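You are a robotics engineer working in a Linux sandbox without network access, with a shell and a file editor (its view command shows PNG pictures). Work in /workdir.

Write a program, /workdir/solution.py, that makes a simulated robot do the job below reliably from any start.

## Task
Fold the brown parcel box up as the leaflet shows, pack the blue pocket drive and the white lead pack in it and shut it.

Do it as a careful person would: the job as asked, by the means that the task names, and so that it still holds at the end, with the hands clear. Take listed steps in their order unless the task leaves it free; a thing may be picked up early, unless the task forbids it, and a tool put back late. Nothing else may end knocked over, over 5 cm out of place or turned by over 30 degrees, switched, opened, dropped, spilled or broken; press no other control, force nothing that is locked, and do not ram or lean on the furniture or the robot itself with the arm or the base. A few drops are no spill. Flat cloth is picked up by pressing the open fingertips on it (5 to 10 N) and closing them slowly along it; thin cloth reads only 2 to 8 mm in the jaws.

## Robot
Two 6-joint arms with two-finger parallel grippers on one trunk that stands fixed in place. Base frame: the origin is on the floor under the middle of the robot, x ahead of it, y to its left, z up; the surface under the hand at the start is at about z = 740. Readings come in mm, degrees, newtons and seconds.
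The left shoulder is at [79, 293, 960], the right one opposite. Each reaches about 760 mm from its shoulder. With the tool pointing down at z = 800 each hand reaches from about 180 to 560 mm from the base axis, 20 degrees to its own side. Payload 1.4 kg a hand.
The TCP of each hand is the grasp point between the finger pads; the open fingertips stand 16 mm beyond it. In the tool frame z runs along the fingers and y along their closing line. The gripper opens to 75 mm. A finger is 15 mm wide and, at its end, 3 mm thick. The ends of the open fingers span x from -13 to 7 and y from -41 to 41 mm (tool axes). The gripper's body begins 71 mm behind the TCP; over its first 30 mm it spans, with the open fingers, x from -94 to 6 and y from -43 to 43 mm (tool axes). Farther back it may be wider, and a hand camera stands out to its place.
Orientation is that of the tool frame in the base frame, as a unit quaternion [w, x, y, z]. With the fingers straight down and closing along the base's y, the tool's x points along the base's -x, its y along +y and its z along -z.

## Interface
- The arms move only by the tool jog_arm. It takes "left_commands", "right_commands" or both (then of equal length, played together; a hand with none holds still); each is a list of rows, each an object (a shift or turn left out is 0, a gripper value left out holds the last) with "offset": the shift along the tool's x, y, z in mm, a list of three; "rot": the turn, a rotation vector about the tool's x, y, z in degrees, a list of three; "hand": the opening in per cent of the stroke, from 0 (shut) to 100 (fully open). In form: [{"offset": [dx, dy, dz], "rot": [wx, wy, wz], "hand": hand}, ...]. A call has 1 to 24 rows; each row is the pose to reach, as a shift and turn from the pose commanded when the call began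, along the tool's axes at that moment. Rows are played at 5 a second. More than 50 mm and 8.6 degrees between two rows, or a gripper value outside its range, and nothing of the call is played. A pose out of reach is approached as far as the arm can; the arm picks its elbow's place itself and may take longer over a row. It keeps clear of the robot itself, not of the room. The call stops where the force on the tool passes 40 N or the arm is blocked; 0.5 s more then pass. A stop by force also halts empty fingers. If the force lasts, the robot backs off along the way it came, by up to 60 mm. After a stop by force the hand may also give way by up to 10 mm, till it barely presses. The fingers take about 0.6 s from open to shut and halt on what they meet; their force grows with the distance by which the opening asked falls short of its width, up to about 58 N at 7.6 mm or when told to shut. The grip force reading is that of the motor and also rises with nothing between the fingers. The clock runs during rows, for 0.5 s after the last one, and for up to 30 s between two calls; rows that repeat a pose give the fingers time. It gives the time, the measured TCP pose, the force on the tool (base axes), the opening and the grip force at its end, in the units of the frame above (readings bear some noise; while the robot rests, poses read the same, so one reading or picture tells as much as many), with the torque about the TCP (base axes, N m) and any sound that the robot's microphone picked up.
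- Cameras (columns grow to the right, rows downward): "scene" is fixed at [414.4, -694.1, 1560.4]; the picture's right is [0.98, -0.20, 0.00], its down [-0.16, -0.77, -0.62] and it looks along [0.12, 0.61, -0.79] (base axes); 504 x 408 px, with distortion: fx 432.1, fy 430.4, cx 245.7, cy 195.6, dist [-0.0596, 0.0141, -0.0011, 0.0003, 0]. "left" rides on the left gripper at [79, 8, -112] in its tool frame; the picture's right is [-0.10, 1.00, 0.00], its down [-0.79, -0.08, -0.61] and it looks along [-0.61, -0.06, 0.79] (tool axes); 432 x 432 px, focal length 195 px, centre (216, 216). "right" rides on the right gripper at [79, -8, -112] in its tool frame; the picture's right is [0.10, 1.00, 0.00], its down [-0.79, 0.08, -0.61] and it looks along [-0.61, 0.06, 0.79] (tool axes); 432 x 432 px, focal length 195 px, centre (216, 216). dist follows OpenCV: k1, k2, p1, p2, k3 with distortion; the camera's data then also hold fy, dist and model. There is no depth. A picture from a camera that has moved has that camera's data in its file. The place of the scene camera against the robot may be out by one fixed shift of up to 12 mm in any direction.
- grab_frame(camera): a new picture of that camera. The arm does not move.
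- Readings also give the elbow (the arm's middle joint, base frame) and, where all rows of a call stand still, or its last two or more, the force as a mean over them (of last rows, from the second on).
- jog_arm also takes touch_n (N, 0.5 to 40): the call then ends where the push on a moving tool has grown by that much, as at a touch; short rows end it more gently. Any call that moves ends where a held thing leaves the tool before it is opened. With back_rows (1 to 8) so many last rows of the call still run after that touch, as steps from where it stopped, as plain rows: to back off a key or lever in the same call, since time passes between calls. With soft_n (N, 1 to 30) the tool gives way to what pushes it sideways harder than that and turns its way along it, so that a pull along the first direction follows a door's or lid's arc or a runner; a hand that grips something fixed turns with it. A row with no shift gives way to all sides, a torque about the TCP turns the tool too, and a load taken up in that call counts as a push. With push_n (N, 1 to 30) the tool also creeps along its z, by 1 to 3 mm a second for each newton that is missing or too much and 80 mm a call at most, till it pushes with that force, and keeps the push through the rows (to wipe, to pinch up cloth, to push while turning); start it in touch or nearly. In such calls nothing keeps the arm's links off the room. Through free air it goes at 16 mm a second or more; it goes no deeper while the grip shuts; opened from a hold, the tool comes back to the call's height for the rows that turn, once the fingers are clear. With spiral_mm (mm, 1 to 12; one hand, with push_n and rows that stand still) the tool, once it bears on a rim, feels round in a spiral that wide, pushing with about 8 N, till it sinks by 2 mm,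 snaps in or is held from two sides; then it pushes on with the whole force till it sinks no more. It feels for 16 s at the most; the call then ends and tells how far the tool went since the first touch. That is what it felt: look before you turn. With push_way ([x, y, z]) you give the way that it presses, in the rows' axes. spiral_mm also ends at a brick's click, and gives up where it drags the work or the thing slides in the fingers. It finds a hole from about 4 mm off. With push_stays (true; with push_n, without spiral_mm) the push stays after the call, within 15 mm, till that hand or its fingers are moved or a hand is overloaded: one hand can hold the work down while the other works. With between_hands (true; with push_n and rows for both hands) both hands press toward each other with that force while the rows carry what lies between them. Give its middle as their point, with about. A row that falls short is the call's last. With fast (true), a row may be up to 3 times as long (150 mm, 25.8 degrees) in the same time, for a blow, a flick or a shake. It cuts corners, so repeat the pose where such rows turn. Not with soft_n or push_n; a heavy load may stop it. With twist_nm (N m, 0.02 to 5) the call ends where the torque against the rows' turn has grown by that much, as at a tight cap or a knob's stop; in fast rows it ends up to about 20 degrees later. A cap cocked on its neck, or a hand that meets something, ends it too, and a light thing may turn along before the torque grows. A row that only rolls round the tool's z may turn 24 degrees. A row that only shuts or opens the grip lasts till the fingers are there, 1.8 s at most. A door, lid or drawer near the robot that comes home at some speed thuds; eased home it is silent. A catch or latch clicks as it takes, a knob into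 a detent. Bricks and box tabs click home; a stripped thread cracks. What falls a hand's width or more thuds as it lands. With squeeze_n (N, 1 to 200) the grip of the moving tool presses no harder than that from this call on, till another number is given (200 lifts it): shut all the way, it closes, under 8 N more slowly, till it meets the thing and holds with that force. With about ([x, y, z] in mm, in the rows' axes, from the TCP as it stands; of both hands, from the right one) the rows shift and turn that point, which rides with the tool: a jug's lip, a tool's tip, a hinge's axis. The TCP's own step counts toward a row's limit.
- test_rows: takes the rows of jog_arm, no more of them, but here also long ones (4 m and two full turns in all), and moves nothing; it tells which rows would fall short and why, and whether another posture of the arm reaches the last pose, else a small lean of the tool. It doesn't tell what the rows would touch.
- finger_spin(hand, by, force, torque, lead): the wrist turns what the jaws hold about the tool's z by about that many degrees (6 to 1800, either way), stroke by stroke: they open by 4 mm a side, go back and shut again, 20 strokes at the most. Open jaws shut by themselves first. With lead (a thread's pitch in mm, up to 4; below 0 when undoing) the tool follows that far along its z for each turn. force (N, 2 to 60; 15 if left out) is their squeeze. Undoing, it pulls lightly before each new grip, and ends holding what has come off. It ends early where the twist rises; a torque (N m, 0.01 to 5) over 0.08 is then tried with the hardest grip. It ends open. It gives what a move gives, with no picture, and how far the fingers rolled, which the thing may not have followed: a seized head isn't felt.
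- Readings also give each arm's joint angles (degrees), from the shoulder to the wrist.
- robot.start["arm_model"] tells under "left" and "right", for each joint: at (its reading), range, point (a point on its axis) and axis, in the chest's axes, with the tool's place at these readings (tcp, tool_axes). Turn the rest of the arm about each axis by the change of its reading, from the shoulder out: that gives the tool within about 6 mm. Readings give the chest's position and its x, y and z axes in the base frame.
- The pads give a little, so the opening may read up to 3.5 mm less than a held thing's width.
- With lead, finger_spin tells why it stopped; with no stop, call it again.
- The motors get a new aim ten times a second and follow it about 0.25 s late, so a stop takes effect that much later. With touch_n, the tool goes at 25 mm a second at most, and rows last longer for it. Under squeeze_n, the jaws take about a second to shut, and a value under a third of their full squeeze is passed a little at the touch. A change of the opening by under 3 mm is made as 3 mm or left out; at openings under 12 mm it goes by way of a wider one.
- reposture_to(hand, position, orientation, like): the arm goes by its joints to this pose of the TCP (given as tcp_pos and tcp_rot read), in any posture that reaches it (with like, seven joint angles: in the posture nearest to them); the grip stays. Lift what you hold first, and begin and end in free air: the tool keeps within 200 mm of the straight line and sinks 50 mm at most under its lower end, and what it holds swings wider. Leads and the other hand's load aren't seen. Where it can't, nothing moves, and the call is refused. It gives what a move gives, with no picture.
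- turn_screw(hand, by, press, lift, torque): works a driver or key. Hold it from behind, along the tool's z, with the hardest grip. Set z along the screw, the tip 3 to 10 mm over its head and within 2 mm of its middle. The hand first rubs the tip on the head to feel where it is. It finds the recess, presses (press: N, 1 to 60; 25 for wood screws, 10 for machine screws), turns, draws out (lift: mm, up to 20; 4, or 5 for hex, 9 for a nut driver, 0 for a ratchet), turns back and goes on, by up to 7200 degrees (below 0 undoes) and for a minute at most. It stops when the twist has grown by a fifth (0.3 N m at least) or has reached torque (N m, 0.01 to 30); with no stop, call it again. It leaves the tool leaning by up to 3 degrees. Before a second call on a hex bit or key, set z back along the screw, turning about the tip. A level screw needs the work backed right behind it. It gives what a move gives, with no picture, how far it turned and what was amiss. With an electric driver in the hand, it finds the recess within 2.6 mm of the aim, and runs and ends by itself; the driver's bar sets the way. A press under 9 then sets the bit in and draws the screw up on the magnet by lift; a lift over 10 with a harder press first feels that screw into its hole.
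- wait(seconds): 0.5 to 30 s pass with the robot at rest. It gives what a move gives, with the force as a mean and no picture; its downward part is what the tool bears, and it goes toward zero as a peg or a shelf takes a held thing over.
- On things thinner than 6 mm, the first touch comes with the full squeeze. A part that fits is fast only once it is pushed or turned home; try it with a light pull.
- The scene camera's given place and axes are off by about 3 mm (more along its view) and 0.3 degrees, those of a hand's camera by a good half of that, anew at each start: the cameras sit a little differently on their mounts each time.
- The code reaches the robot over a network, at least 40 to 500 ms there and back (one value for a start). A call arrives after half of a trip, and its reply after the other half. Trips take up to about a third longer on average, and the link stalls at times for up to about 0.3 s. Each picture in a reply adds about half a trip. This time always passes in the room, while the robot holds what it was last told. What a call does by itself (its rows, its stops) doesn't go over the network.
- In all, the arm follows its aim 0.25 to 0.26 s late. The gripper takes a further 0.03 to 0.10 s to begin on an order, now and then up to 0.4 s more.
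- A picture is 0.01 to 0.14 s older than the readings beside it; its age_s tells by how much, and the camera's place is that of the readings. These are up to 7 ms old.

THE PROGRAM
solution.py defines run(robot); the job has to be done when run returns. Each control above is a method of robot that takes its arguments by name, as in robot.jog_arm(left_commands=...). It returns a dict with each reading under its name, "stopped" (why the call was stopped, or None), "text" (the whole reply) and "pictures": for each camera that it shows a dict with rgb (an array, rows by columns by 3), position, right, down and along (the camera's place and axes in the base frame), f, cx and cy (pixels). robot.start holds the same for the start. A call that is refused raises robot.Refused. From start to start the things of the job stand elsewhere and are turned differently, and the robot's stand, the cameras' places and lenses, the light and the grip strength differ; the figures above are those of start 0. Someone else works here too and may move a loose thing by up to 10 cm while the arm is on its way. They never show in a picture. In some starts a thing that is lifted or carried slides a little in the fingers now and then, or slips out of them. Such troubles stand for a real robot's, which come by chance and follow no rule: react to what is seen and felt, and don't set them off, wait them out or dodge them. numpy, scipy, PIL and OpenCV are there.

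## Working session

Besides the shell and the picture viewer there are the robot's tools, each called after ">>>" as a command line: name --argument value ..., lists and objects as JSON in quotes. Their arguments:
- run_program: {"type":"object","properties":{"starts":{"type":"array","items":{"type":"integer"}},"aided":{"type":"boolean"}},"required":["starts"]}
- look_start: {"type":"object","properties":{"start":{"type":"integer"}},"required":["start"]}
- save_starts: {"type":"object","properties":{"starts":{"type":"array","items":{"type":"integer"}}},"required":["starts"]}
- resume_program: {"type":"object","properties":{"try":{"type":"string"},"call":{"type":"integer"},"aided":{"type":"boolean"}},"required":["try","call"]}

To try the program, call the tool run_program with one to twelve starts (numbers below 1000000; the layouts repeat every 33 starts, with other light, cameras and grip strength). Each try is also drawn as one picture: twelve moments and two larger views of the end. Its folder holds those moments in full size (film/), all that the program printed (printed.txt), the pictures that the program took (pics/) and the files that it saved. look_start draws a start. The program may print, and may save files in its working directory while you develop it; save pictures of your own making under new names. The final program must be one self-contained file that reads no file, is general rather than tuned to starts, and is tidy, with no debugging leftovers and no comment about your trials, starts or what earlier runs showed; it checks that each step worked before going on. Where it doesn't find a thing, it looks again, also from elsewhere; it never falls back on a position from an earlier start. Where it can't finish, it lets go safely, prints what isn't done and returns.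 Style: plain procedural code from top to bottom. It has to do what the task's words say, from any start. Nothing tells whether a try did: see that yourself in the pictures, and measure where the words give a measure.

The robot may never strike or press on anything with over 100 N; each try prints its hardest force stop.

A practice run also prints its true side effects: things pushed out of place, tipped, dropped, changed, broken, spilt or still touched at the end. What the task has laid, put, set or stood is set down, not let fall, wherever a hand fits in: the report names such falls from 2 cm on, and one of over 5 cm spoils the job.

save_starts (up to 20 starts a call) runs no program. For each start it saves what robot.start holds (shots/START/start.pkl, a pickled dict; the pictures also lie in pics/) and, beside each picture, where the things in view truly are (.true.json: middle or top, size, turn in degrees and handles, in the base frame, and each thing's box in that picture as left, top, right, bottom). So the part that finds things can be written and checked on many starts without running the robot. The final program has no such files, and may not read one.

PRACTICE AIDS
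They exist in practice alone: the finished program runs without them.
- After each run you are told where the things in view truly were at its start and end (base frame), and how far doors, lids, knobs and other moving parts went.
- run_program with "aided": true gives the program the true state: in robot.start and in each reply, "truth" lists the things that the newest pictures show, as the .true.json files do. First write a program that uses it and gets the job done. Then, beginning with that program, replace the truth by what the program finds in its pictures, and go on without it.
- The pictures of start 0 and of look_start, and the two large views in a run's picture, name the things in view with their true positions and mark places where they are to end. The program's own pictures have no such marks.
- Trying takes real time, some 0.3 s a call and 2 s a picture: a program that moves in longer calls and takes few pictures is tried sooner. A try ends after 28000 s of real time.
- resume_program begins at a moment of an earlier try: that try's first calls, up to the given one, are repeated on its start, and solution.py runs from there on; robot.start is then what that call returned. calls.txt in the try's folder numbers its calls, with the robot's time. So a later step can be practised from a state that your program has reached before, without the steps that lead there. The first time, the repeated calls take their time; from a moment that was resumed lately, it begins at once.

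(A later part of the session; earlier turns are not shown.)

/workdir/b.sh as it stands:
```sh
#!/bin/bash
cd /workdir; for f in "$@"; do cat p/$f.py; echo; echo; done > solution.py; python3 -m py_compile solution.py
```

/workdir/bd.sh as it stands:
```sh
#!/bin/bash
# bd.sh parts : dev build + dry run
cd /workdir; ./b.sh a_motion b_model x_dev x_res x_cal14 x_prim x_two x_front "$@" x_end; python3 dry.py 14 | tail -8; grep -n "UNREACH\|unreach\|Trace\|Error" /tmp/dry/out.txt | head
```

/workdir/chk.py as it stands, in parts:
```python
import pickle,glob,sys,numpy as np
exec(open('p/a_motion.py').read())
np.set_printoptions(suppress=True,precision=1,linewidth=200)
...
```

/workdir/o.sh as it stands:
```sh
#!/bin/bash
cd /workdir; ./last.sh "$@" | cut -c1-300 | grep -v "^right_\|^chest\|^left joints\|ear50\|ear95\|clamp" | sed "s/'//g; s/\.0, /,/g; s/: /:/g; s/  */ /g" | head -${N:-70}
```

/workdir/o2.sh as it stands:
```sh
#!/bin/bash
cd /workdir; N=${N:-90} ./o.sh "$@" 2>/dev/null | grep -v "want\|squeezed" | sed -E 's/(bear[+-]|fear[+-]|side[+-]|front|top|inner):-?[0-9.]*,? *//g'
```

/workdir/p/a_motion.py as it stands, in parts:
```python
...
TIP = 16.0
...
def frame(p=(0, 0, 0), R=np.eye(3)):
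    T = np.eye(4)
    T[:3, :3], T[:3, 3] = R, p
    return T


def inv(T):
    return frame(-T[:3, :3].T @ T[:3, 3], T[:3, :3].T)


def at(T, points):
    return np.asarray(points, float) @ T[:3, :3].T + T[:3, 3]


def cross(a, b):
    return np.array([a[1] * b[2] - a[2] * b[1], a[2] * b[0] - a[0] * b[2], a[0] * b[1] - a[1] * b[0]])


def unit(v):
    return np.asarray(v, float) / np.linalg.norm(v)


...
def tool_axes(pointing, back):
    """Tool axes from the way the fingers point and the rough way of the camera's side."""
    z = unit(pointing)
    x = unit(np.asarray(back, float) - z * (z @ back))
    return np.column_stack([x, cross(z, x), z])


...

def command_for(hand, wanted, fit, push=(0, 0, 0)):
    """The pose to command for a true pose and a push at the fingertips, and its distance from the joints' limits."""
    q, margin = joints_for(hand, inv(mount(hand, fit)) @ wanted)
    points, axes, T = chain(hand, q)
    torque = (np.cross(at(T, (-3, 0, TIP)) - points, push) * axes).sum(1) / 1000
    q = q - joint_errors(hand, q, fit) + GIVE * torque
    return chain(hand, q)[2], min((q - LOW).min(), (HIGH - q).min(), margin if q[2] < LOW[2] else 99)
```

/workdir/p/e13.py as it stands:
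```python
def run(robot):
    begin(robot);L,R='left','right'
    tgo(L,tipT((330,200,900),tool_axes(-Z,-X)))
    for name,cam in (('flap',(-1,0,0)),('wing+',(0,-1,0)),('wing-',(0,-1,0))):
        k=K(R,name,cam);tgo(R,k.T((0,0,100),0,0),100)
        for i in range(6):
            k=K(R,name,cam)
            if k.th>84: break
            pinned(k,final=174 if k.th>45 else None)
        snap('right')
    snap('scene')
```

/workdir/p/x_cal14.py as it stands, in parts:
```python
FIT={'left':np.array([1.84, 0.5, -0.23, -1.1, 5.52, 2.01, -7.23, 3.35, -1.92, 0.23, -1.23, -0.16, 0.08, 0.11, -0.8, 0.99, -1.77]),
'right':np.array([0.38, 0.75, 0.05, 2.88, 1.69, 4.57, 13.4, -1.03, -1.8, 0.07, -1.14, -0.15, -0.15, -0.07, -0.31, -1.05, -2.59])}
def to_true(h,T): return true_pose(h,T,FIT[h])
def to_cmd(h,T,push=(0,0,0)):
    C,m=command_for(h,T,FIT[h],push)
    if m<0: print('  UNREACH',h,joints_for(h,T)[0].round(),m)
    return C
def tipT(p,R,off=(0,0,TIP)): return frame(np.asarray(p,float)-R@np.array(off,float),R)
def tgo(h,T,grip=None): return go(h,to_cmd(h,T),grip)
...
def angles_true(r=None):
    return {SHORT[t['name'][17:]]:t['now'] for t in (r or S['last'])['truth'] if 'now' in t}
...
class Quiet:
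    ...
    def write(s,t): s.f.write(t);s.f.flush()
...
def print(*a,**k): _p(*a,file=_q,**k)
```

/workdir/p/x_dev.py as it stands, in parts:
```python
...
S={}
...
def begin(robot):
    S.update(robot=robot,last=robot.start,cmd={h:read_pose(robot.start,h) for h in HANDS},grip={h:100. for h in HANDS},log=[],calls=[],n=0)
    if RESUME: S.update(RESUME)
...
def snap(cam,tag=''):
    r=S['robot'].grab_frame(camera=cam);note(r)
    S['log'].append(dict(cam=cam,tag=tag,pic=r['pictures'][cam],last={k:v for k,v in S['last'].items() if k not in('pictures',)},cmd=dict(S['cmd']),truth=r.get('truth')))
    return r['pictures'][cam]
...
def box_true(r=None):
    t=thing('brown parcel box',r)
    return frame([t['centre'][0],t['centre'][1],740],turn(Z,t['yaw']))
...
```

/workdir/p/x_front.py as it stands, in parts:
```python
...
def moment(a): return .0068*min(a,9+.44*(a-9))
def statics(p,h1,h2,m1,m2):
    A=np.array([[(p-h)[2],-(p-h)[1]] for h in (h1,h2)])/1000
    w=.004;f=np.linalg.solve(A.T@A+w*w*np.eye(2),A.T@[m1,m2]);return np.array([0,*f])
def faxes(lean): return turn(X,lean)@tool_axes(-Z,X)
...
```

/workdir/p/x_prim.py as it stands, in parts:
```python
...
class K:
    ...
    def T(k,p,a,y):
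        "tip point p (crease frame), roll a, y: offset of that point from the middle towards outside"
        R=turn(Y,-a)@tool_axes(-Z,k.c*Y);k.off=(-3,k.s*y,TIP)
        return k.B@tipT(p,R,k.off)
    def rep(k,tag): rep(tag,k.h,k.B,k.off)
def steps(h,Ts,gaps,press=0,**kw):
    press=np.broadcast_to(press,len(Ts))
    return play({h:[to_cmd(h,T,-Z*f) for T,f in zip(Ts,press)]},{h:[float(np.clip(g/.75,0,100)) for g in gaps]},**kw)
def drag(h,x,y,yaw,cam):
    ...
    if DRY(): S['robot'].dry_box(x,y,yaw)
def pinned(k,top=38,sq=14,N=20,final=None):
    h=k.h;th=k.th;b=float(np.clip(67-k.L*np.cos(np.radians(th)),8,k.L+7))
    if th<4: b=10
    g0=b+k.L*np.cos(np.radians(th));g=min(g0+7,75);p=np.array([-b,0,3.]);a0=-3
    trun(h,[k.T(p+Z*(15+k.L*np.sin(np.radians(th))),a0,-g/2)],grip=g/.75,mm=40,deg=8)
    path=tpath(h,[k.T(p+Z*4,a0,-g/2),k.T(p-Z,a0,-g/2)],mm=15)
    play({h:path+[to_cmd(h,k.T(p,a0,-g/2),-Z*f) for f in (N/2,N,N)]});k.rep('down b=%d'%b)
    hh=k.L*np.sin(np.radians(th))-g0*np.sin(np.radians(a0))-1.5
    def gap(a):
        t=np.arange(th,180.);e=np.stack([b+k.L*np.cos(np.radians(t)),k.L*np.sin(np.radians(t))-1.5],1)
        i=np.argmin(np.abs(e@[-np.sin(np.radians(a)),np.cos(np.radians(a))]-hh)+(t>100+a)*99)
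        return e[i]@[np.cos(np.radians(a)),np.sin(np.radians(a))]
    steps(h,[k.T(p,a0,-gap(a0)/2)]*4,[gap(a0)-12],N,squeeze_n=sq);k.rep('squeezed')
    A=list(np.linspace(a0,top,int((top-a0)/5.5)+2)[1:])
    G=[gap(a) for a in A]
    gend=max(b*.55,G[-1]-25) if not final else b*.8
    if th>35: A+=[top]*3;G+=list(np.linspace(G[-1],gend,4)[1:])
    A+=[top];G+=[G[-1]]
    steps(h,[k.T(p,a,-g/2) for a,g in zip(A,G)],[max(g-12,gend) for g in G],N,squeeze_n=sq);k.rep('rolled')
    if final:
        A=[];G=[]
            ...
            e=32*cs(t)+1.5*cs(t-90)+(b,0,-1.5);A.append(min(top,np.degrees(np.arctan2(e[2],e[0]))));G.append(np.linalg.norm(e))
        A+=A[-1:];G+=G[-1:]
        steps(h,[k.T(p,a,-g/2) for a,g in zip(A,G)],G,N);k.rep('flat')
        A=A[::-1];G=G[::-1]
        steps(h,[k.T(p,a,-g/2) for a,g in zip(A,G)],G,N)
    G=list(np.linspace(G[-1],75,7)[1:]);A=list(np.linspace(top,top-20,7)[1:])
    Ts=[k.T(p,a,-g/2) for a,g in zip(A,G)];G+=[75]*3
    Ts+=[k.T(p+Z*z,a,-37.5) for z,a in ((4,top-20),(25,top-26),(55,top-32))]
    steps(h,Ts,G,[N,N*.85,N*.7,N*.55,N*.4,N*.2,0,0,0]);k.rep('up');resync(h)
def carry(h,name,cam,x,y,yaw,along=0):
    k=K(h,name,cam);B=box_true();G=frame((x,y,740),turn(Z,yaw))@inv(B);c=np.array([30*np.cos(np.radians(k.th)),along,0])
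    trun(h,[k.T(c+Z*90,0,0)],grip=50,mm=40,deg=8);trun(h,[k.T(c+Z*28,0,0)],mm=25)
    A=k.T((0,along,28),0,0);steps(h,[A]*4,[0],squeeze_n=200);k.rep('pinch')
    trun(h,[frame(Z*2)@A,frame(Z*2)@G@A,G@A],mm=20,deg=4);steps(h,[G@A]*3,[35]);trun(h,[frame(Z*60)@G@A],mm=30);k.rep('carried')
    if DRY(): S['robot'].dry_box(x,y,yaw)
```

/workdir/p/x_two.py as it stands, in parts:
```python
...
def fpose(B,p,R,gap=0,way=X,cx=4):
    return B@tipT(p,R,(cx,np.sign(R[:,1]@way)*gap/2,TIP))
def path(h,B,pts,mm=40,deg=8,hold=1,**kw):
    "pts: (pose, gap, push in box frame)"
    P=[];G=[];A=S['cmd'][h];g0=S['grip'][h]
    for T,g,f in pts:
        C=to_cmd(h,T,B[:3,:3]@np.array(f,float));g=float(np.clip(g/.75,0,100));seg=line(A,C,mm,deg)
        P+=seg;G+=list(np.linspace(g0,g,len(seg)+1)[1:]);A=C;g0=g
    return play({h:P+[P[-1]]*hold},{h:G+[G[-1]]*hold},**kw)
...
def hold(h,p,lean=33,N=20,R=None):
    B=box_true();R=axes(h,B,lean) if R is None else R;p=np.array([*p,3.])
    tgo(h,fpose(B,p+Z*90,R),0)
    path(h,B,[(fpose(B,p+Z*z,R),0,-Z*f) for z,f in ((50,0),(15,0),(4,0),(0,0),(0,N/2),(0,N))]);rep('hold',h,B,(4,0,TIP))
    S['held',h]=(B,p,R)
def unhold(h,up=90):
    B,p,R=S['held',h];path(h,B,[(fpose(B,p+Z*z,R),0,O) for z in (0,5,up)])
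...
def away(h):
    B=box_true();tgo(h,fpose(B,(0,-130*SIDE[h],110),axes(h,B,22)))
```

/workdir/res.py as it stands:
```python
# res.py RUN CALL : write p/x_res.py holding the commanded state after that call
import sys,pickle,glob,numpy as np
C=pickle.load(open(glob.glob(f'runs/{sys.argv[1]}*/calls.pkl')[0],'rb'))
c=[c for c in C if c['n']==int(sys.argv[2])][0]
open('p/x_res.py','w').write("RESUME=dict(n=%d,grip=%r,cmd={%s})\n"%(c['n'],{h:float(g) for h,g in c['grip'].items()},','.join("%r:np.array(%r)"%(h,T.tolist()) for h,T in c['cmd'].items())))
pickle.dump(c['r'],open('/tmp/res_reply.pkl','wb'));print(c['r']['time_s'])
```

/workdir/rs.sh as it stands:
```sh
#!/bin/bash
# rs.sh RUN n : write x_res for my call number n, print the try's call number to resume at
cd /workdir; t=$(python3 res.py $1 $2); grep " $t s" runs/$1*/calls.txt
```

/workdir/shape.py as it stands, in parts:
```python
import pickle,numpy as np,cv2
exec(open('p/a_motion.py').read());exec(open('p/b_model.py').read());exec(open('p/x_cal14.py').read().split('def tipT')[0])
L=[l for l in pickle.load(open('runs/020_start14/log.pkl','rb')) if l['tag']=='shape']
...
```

```bash
cd /workdir; python3 - <<'EOF'
s=open('p/a_motion.py').read()
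s=s.replace("def command_for(hand, wanted, fit, push=(0, 0, 0)):","def command_for(hand, wanted, fit, push=(0, 0, 0), where=(-3, 0, TIP)):")
s=s.replace("at(T, (-3, 0, TIP)) - points","at(T, where) - points")
open('p/a_motion.py','w').write(s)
s=open('p/x_cal14.py').read()
s=s.replace("def to_cmd(h,T,push=(0,0,0)):\n    C,m=command_for(h,T,FIT[h],push)","def to_cmd(h,T,push=(0,0,0),where=(-3,0,TIP)):\n    C,m=command_for(h,T,FIT[h],push,where)")
open('p/x_cal14.py','w').write(s)
s=open('p/x_prim.py').read()
s=s.replace("def steps(h,Ts,gaps,press=0,**kw):","def steps(h,Ts,gaps,press=0,k=None,**kw):")
s=s.replace("[to_cmd(h,T,-Z*f) for T,f in zip(Ts,press)]","[to_cmd(h,T,-Z*f,(-3,-k.s*max(g,20)*.5 if k else 0,TIP)) for T,f,g in zip(Ts,press,np.broadcast_to(gaps,len(Ts)))]")
s=s.replace("def pinned(k,top=38,sq=14,N=20,final=None):","def pinned(k,top=38,sq=14,N=15,final=None):")
s=s.replace("to_cmd(h,k.T(p,a0,-g/2),-Z*f) for f","to_cmd(h,k.T(p,a0,-g/2),-Z*f,(-3,-k.s*g*.4,TIP)) for f")
a=s.index("def pinned");b=s.index("def carry")
t=s[a:b].replace(",N,squeeze_n",",N,k,squeeze_n").replace(",G,N);",",G,N,k);").replace(",G,N)\n",",G,N,k)\n").replace("0,0,0]);k.rep","0,0,0],k);k.rep")
s=s[:a]+t+s[b:]
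open('p/x_prim.py','w').write(s)
s=open('p/e13.py').read()
s=s.replace("(('flap',(-1,0,0)),","(").replace("    tgo(L,tipT((330,200,900),tool_axes(-Z,-X)))\n","")
open('p/e13.py','w').write(s)
EOF
./rs.sh 037 201; ./bd.sh e13
```

```text
307 734.4 s jog_arm
 0
dry: calls 66 time 122
```

>>> resume_program --try "037_start14" --call 307 --aided true

```text
start 14: the program ran to its end; ended at 850 s after 54 calls; force stops 0; side effects: none; picture: runs/038_start14/film.png
truly, at the start (base frame, mm): brown parcel box middle [457.0, -95.0, 741.0], turned -170.0 degrees; blue pocket drive middle [451.0, 251.0, 748.0], turned 68.0 degrees; brown parcel box inside top [458.0, -97.0, 743.0], turned -170.0 degrees; white lead pack middle [299.0, 215.0, 750.0], turned -19.0 degrees; brown parcel box right side middle [350.0, -114.0, 741.0], turned to 0.0 degrees (shut 90.0, open 0.0); brown parcel box right front ear middle [332.0, -8.0, 741.0], turned to -0.0 degrees (shut 90.0, open 0.0); brown parcel box front wall middle [439.0, 9.0, 741.0], turned to -0.0 degrees (shut 90.0, open 0.0); brown parcel box right back ear middle [368.0, -218.0, 741.0], turned to 0.0 degrees (shut 90.0, open 0.0); brown parcel box wall top middle [435.0, 37.0, 741.0], turned to -0.0 degrees (shut 90.0, open 0.0); brown parcel box inner wall middle [430.0, 64.0, 741.0], turned to 0.0 degrees (shut 90.0, open 0.0); brown parcel box back wall middle [475.0, -200.0, 741.0], turned to -0.0 degrees (shut 90.0, open 0.0); brown parcel box left side middle [565.0, -77.0, 741.0], turned to 0.0 degrees (shut 90.0, open 0.0); brown parcel box left front ear middle [546.0, 29.0, 741.0], turned to -0.0 degrees (shut 90.0, open 0.0); brown parcel box right lid wing middle [396.0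, -320.0, 741.0], turned to 0.0 degrees (shut 90.0, open 0.0); brown parcel box left back ear middle [582.0, -181.0, 741.0], turned to 0.0 degrees (shut 90.0, open 0.0); brown parcel box lid middle [493.0, -300.0, 741.0], turned to 0.0 degrees (shut 90.0, open 0.0)
truly, at the end (base frame, mm): brown parcel box middle [377.0, -63.0, 742.0], turned 173.0 degrees; blue pocket drive middle [451.0, 251.0, 748.0], turned 68.0 degrees; brown parcel box inside top [377.0, -65.0, 743.0], turned 173.0 degrees; white lead pack middle [299.0, 215.0, 750.0], turned -19.0 degrees; brown parcel box left lid wing middle [429.0, -282.0, 760.0], turned to 91.1 degrees (shut 90.0, open 0.0); brown parcel box lid middle [351.0, -269.0, 741.0], turned to 0.0 degrees (shut 90.0, open 0.0); brown parcel box lid flap middle [342.0, -344.0, 762.0], turned to 91.5 degrees (shut 90.0, open 0.0); brown parcel box left back ear middle [424.0, -151.0, 766.0], turned to 83.0 degrees (shut 90.0, open 0.0); brown parcel box back wall middle [364.0, -169.0, 742.0], turned to -0.0 degrees (shut 90.0, open 0.0); brown parcel box right lid wing middle [272.0, -262.0, 760.0], turned to 89.5 degrees (shut 90.0, open 0.0); brown parcel box right back ear middle [311.0, -137.0, 766.0], turned to 83.4 degrees (shut 90.0, open 0.0); brown parcel box left side middle [461.0, -74.0, 766.0], turned to 89.7 degrees (shut 90.0, open 0.0); brown parcel box wall top middle [387.0, 15.0, 790.0], turned to 93.3 degrees (shut 90.0, open 0.0); brown parcel box front wall middle [388.0, 18.0, 766.0], turned to 89.4 degrees (shut 90.0, open 0.0); brown parcel box inner wall middle [387.0, 11.0, 766.0], turned to 85.9 degrees (shut 90.0, open 0.0); brown parcel box right side middle [294.0, -53.0, 766.0], turned to 89.6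 degrees (shut 90.0, open 0.0)
truly, parts that move: brown parcel box right side turns from 90 (shut) to 0 (open) degrees: 0 at the start, 0 to 89.8 on the way, 89.6 at the end; brown parcel box right front ear turns from 90 (shut) to 0 (open) degrees: -0 at the start, -0 to -0 on the way, -0 at the end; brown parcel box front wall turns from 90 (shut) to 0 (open) degrees: -0 at the start, -0 to 89.4 on the way, 89.4 at the end; brown parcel box right back ear turns from 90 (shut) to 0 (open) degrees: 0 at the start, 0 to 84.3 on the way, 83.4 at the end; brown parcel box wall top turns from 90 (shut) to 0 (open) degrees: -0 at the start, -0 to 93.5 on the way, 93.3 at the end; brown parcel box inner wall turns from 90 (shut) to 0 (open) degrees: 0 at the start, 0 to 85.9 on the way, 85.9 at the end; brown parcel box back wall turns from 90 (shut) to 0 (open) degrees: -0 at the start, -0.2 to 0.2 on the way, -0 at the end; brown parcel box left side turns from 90 (shut) to 0 (open) degrees: 0 at the start, 0 to 89.8 on the way, 89.7 at the end
```

```bash
cd /workdir; ./o2.sh 3 1.2 3
```

```text
runs/038_start14
204 down b=10 r tip [-6.8 -0.3 1. ] cmd [ 5.6 -6.7 -4.1] F [-2.4 0. 19.1] gap 57.8 (409,-85,742,176,0) {flap:91.8, }
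206 rolled r tip [-12.1 0.4 -2.2] cmd [-46.2 -10.9 -23.1] F [ 4.6 0.7 11.9] gap 34.9 (409,-85,742,176,0) {wing+:11.1, flap:91.8, }
207 up r tip [-9.6 0.8 56.9] cmd [-9.8 0.2 58. ] F [-3.8 -0.6 0.2] gap 75.1 (409,-85,742,176,0) {wing+:11.1, flap:91.8, }
209 down b=27 r tip [-23. 0.6 1.6] cmd [-9.2 -6.5 -5.2] F [-3.1 -1. 16.7] gap 74.5 (409,-85,742,176,0) {wing+:11.1, flap:91.8, }
211 rolled r tip [-25.4 -1.4 -2. ] cmd [-62.7 -10.8 -23.2] F [4. 1. 8.4] gap 38.0 (417,-80,742,179,0) {wing+:51.7, flap:91.7, }
212 up r tip [-27.9 -1.2 56.6] cmd [-27. 0.2 58. ] F [-3. -0.2 -1.1] gap 74.5 (418,-80,742,179,0) {wing+:30.1, flap:91.7, }
214 down b=31 r tip [-27.8 0.1 1.9] cmd [-12.9 -7. -6.1] F [-4.3 -1.2 15.3] gap 74.2 (418,-80,742,179,0) {wing+:30.1, flap:91.7, }
216 rolled r tip [-25.1 -1.1 5.5] cmd [-67.5 -9.4 -26.6] F [-2.4 -0. 14.3] gap 36.2 (418,-80,742,179,0) {wing+:108.2, flap:91.7, }
217 up r tip [-30.8 1.7 56.3] cmd [-31.7 0.1 58. ] F [-1. 0.2 -1.6] gap 75.1 (418,-80,742,179,0) {wing+:58.1, flap:91.7, }
219 down b=45 r tip [-40.6 -0.9 1.2] cmd [-26.3 -7.1 -6.6] F [-4.2 1. 17.2] gap 74.5 (418,-80,742,179,0) {wing+:58.1, flap:91.7, }
221 rolled r tip [-40.2 0. 1.1] cmd [-79.5 -9.5 -25.4] F [ 6.1 0.3 11.6] gap 36.4 (416,-80,742,178,0) {wing+:123.2, flap:91.7, }
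222 flat r tip [-38.5 -2.5 1.9] cmd [-55.1 -9.1 -7.3] F [-2.7 1. 10.6] gap 14.2 (417,-80,742,179,0) {wing+:169.3, flap:91.7, }
224 up r tip [-45.1 0.1 55.2] cmd [-45.3 0.1 58. ] F [-4.2 0.6 -1.9] gap 74.7 (417,-80,742,179,0) {wing+:90,flap:91.6, }
228 down b=10 r tip [-11. 0.6 -0.4] cmd [ -7.4 8.5 -10.5] F [-5.9 -0. 15.6] gap 56.3 (417,-80,742,179,0) {flap:91.6, wing+:90,}
230 rolled r tip [-15.5 2. -3.6] cmd [-57.8 3.5 -27.6] F [ 5.2 -0.5 7. ] gap 34.0 (416,-79,742,178,0) {wing-:8.8, flap:91.6, wing+:89.9, }
231 up r tip [-9.8 0.1 57. ] cmd [-10.2 -0.1 58. ] F [-3.1 0.8 -1. ] gap 75.1 (416,-79,742,178,0) {wing-:8.8, flap:91.6, wing+:89.9, }
233 down b=26 r tip [-27.5 -0. 0.3] cmd [-22. 8.5 -10.1] F [-2. 0.5 15. ] gap 74.5 (416,-79,742,178,0) {wing-:8.8, flap:91.6, wing+:89.9, }
235 rolled r tip [-31.9 2. -2.1] cmd [-73.2 2.8 -25.7] F [3.9 0.2 7.7] gap 42.3 (405,-74,742,176,0) {wing-:49.2, flap:91.6, wing+:89.7, }
236 up r tip [-28.5 -1.4 57.8] cmd [-27.1 -0.1 58. ] F [-6. -0.8 0.4] gap 75.1 (403,-72,742,175,0) {wing-:30.3, flap:91.6, wing+:89.7, }
238 down b=31 r tip [-31.3 -0.9 0.4] cmd [-26.3 8.3 -8.7] F [-5.4 -0.7 16.4] gap 74.5 (403,-72,742,175,0) {wing-:30.3, flap:91.6, wing+:89.7, }
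240 rolled r tip [-30.9 1.9 2.1] cmd [-75.7 0. -25.6] F [ 1.7 -1.2 12.6] gap 31.1 (383,-65,742,173,0) {wing-:75.4, flap:91.5, wing+:89.6, }
241 up r tip [-32. -0.7 58.4] cmd [-32.1 -0.1 58. ] F [-1.4 0.5 -0.2] gap 75.1 (383,-65,742,173,0) {wing-:39,flap:91.5, wing+:89.5, }
243 down b=35 r tip [-35.3 0.5 0.9] cmd [-29.1 8.3 -7.4] F [-3.4 -0.6 15.6] gap 74.5 (383,-65,742,173,0) {wing-:39,flap:91.5, wing+:89.5, }
245 rolled r tip [-37.9 1. -0.7] cmd [-75.5 -1.5 -23.2] F [ 2.1 -2. 12.4] gap 18.2 (379,-64,742,173,0) {wing-:139.3, flap:91.5, wing+:89.5, }
246 up r tip [-36.7 -0.4 57.9] cmd [-35.6 -0.1 58. ] F [-5. -1.3 1.6] gap 75.1 (379,-64,742,173,0) {wing-:71.7, flap:91.5, wing+:89.5, }
248 down b=47 r tip [-48.5 0.3 1.1] cmd [-41.6 8.3 -6.5] F [-5.9 -1.3 16.5] gap 68.6 (379,-64,742,173,0) {wing-:71.7, flap:91.5, wing+:89.5, }
250 rolled r tip [-49.7 0.9 0. ] cmd [-86. -1.5 -20.6] F [ 1.8 0.2 12.6] gap 38.5 (380,-64,742,173,0) {wing-:125.1, flap:91.5, wing+:89.5, }
251 flat r tip [-47.2 0.6 1.2] cmd [-65.4 5.1 -6.1] F [ 0. -0.2 11.9] gap 15.7 (378,-63,742,173,0) {wing-:171.6, flap:91.5, wing+:89.5, }
253 up r tip [-47.9 -1.5 58.1] cmd [-47.8 -0.1 58. ] F [-4.4 -0.6 0.2] gap 74.7 (377,-63,742,173,0) {wing-:91.1, flap:91.5, wing+:89.5, }
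```

```bash
cd /workdir
cat > p/x_lid.py <<'EOF'
def bdir(t): return np.array([0,np.cos(np.radians(t)),np.sin(np.radians(t))])
def lidpt(a1,a2,s,out=1.5):
    h1=np.array([0,81.6,1.5]);h2=h1+49*bdir(a1);t=a1+a2
    return h1,h2,h2+s*bdir(t)+out*bdir(t-90)
def lidforce(p,h1,h2,m1,m2): return statics(p,h1,h2,-m1,-m2)
def lid_sweep(h,top=105,x=0):
    B=box_true();pts=[]
    def pt(t,fr=3,k=1):
        a1=t*.48;a2=t-a1;h1,h2,p=lidpt(a1,a2,154.4+2,-9);r=unit(h1-p)
        f=r*fr+np.cross(X,-r)*(moment(a1)+.03*np.cos(np.radians(t)))/.19*k
        return fpose(B,p+X*x,faxes(np.interp(t,[50,110],[-30,-15])),0,Y,-2),0,f
    def rp(tag): rep(tag,h,B,(-2,0,TIP));print('    want',at(inv(B)@pts[-1][0],(-2,0,TIP)).round(1),pts[-1][2].round(1))
    sh=lambda v:frame(B[:3,:3]@v);T=pt(0)[0]
    tgo(h,sh(Y*25+Z*70)@T,0);path(h,B,[(sh(Y*15+Z*20)@T,0,O),(sh(Y*10)@T,0,O)],mm=20)
    pts=[pt(0,f,0) for f in (0,2,4)];path(h,B,pts,hold=2);rp('touch')
    pts=[pt(t,4) for t in np.linspace(2,30,8)];path(h,B,pts);rp('30')
    pts=[pt(t,3) for t in np.linspace(36,70,7)];path(h,B,pts);rp('70')
    pts=[pt(t,3) for t in np.linspace(76,top,7)];path(h,B,pts);rp('top')
    pts=[pt(t,2,k) for t,k in zip(np.linspace(top,top*.42,9)[1:],np.linspace(.8,0,8))];path(h,B,pts);rp('back')
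    path(h,B,[(sh(bdir(top*.42)*d)@pts[-1][0],0,O) for d in (0,15,40)]);rp('off')
def lid_shut(h,x=0,s=70):
    B=box_true();A=angles_true();b0,l0=A['back'],A['lid'];t0=b0+l0;pts=[]
    def pt(t,k=1,d=0):
        a1=np.interp(t,[t0,118,135,150,165,180],[b0,73,82,85,85,90]);a2=t-a1;h1,h2,p=lidpt(a1,a2,s,1.5+3+d)
        m=lambda a,a0:min(moment(a),.0068*(a-a0))
        f=lidforce(p,h1,h2,m(a1,b0),m(a2,l0))*k
        return fpose(B,p+X*x,faxes(min(-20,t-122)),0,Y,-2),0,f
    def rp(tag): rep(tag,h,B,(-2,0,TIP));print('    want',at(inv(B)@pts[-1][0],(-2,0,TIP)).round(1),pts[-1][2].round(1))
    T=pt(t0,0,12)[0];tgo(h,frame(B[:3,:3]@(Y*150+Z*60))@T,0);path(h,B,[(T@frame((0,0,-110)),0,O),(T,0,O)],mm=25)
    for a,b in ((t0,90),(90,118),(118,135),(135,150),(150,160)):
        pts=[pt(t) for t in np.linspace(a,b,int((b-a)/5)+2)[1:]];path(h,B,pts);rp('t%d'%b)
    S['pt']=pt
EOF
cat > p/e14.py <<'EOF'
def run(robot):
    begin(robot);L,R='left','right'
    away(L);hold(L,(0,-30));lid_sweep(R);snap('scene');unhold(L,120)
    B=box_true();R0=faxes(35);P=lambda z,f:(fpose(B,(0,-79,z),R0,0,Y,-2),0,-Z*f)
    tgo(L,P(100,0)[0],0);path(L,B,[P(65,0),P(56,0),P(53,5),P(53,10)],hold=2);rep('strip',L,B,(-2,0,TIP))
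    lid_shut(R);snap('scene');snap('left');snap('right')
    path(L,B,[P(53,0),P(60,0),(fpose(B,(0,-120,80),R0,0,Y,-2),0,O)])
    for t in (165,170,175,180):
        path(R,B,[S['pt'](t-2.5),S['pt'](t)],hold=2);rep('t%d'%t,R,B,(-2,0,TIP))
    snap('scene');snap('left');snap('right')
EOF
sed -i 's/x_front "$@"/x_front x_lid "$@"/' bd.sh; ./rs.sh 038 253; ./bd.sh e14; tail -5 /tmp/dry/out.txt | cut -c1-200
```

```text
359 848.9 s jog_arm
DRY reach 16 right [ -39.  103.   34.  148.  -42. -106.] -60
DRY reach 16 right [ -41.  111.   27.  156.  -43. -113.] -68
DRY reach 16 right [ -43.  119.   21.  164.  -44. -121.] -76
DRY reach 16 right [ -44.  127.   14.  171.  -45. -129.] -83
DRY reach 16 right [ -44.  127.   14.  171.  -45. -129.] -83
DRY reach 17 right [ -43.  124.   24.  165.  -46. -130.] -77
DRY reach 17 right [ -42.  126.   26.  162.  -46. -131.] -74 29
dry: calls 34 time 59
15:  UNREACH right [ -42.  127.   14.  176.  -44. -127.] -101.54838046808507
16:  unreachable right [ -44.  127.   14.  171.  -45. -129.] -83.31501772384698
17:  UNREACH right [ -35.  138.   14.  170.  -48. -135.] -153.5454077698732
18:  UNREACH right [ -21.  139.   14.  185.  -55. -155.] -98.30655768895687
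19:  UNREACH right [ -22.  125.   35.  172.  -59. -149.] -74.52345775902177
20:  UNREACH right [ -23.  117.   46.  163.  -63. -143.] -65.76827650280654
21:  UNREACH right [ -24.  110.   55.  154.  -66. -135.] -56.95745404744366
22:  UNREACH right [ -24.  102.   62.  144.  -69. -126.] -47.274713249285384
23:  UNREACH right [ -24.   95.   69.  133.  -71. -115.] -36.28024430575043
24:  UNREACH right [ -24.   87.   75.  120.  -73. -102.] -23.94684985080154
    want [-0.  21.6 78.5] [ 0.  -1.  -3.6]
280 t165 r tip [-0.6 22.1 69.3] cmd [-0.6 22.1 69.3] F [4.4 0.6 0.2] gap 0.0 (377.0, -63.0, 742.0, 173.0, 0) {'wing-': 91.1, 'flap': 91.5, 'bear-': 83.0, 'wing+': 89.5, 'bear+': 83.4, 'side-': 89.7, '
281 t170 r tip [-0.4 19.9 63.1] cmd [-0.4 19.9 63.1] F [4.4 0.6 0.2] gap 0.0 (377.0, -63.0, 742.0, 173.0, 0) {'wing-': 91.1, 'flap': 91.5, 'bear-': 83.0, 'wing+': 89.5, 'bear+': 83.4, 'side-': 89.7, '
282 t175 r tip [-0.2 18.3 56.7] cmd [-0.2 18.3 56.7] F [4.4 0.6 0.2] gap 0.0 (377.0, -63.0, 742.0, 173.0, 0) {'wing-': 91.1, 'flap': 91.5, 'bear-': 83.0, 'wing+': 89.5, 'bear+': 83.4, 'side-': 89.7, '
283 t180 r tip [ 0.1 17.2 50.3] cmd [ 0.1 17.2 50.3] F [4.4 0.6 0.2] gap 0.0 (377.0, -63.0, 742.0, 173.0, 0) {'wing-': 91.1, 'flap': 91.5, 'bear-': 83.0, 'wing+': 89.5, 'bear+': 83.4, 'side-': 89.7, '
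```

```bash
cd /workdir && ls p && cat bd.sh rs.sh o2.sh b.sh
```

```text
a_motion.py
b_model.py
e1.py
e10.py
e11.py
e12.py
e13.py
e14.py
e2.py
e3.py
e4.py
e5.py
e6.py
e7.py
e8.py
e9.py
x_cal14.py
x_dev.py
x_end.py
x_front.py
x_lid.py
x_prim.py
x_res.py
x_two.py
#!/bin/bash
# bd.sh parts : dev build + dry run
cd /workdir; ./b.sh a_motion b_model x_dev x_res x_cal14 x_prim x_two x_front x_lid "$@" x_end; python3 dry.py 14 | tail -8; grep -n "UNREACH\|unreach\|Trace\|Error" /tmp/dry/out.txt | head
#!/bin/bash
# rs.sh RUN n : write x_res for my call number n, print the try's call number to resume at
cd /workdir; t=$(python3 res.py $1 $2); grep " $t s" runs/$1*/calls.txt
#!/bin/bash
cd /workdir; N=${N:-90} ./o.sh "$@" 2>/dev/null | grep -v "want\|squeezed" | sed -E 's/(bear[+-]|fear[+-]|side[+-]|front|top|inner):-?[0-9.]*,? *//g'
#!/bin/bash
cd /workdir; for f in "$@"; do cat p/$f.py; echo; echo; done > solution.py; python3 -m py_compile solution.py
```

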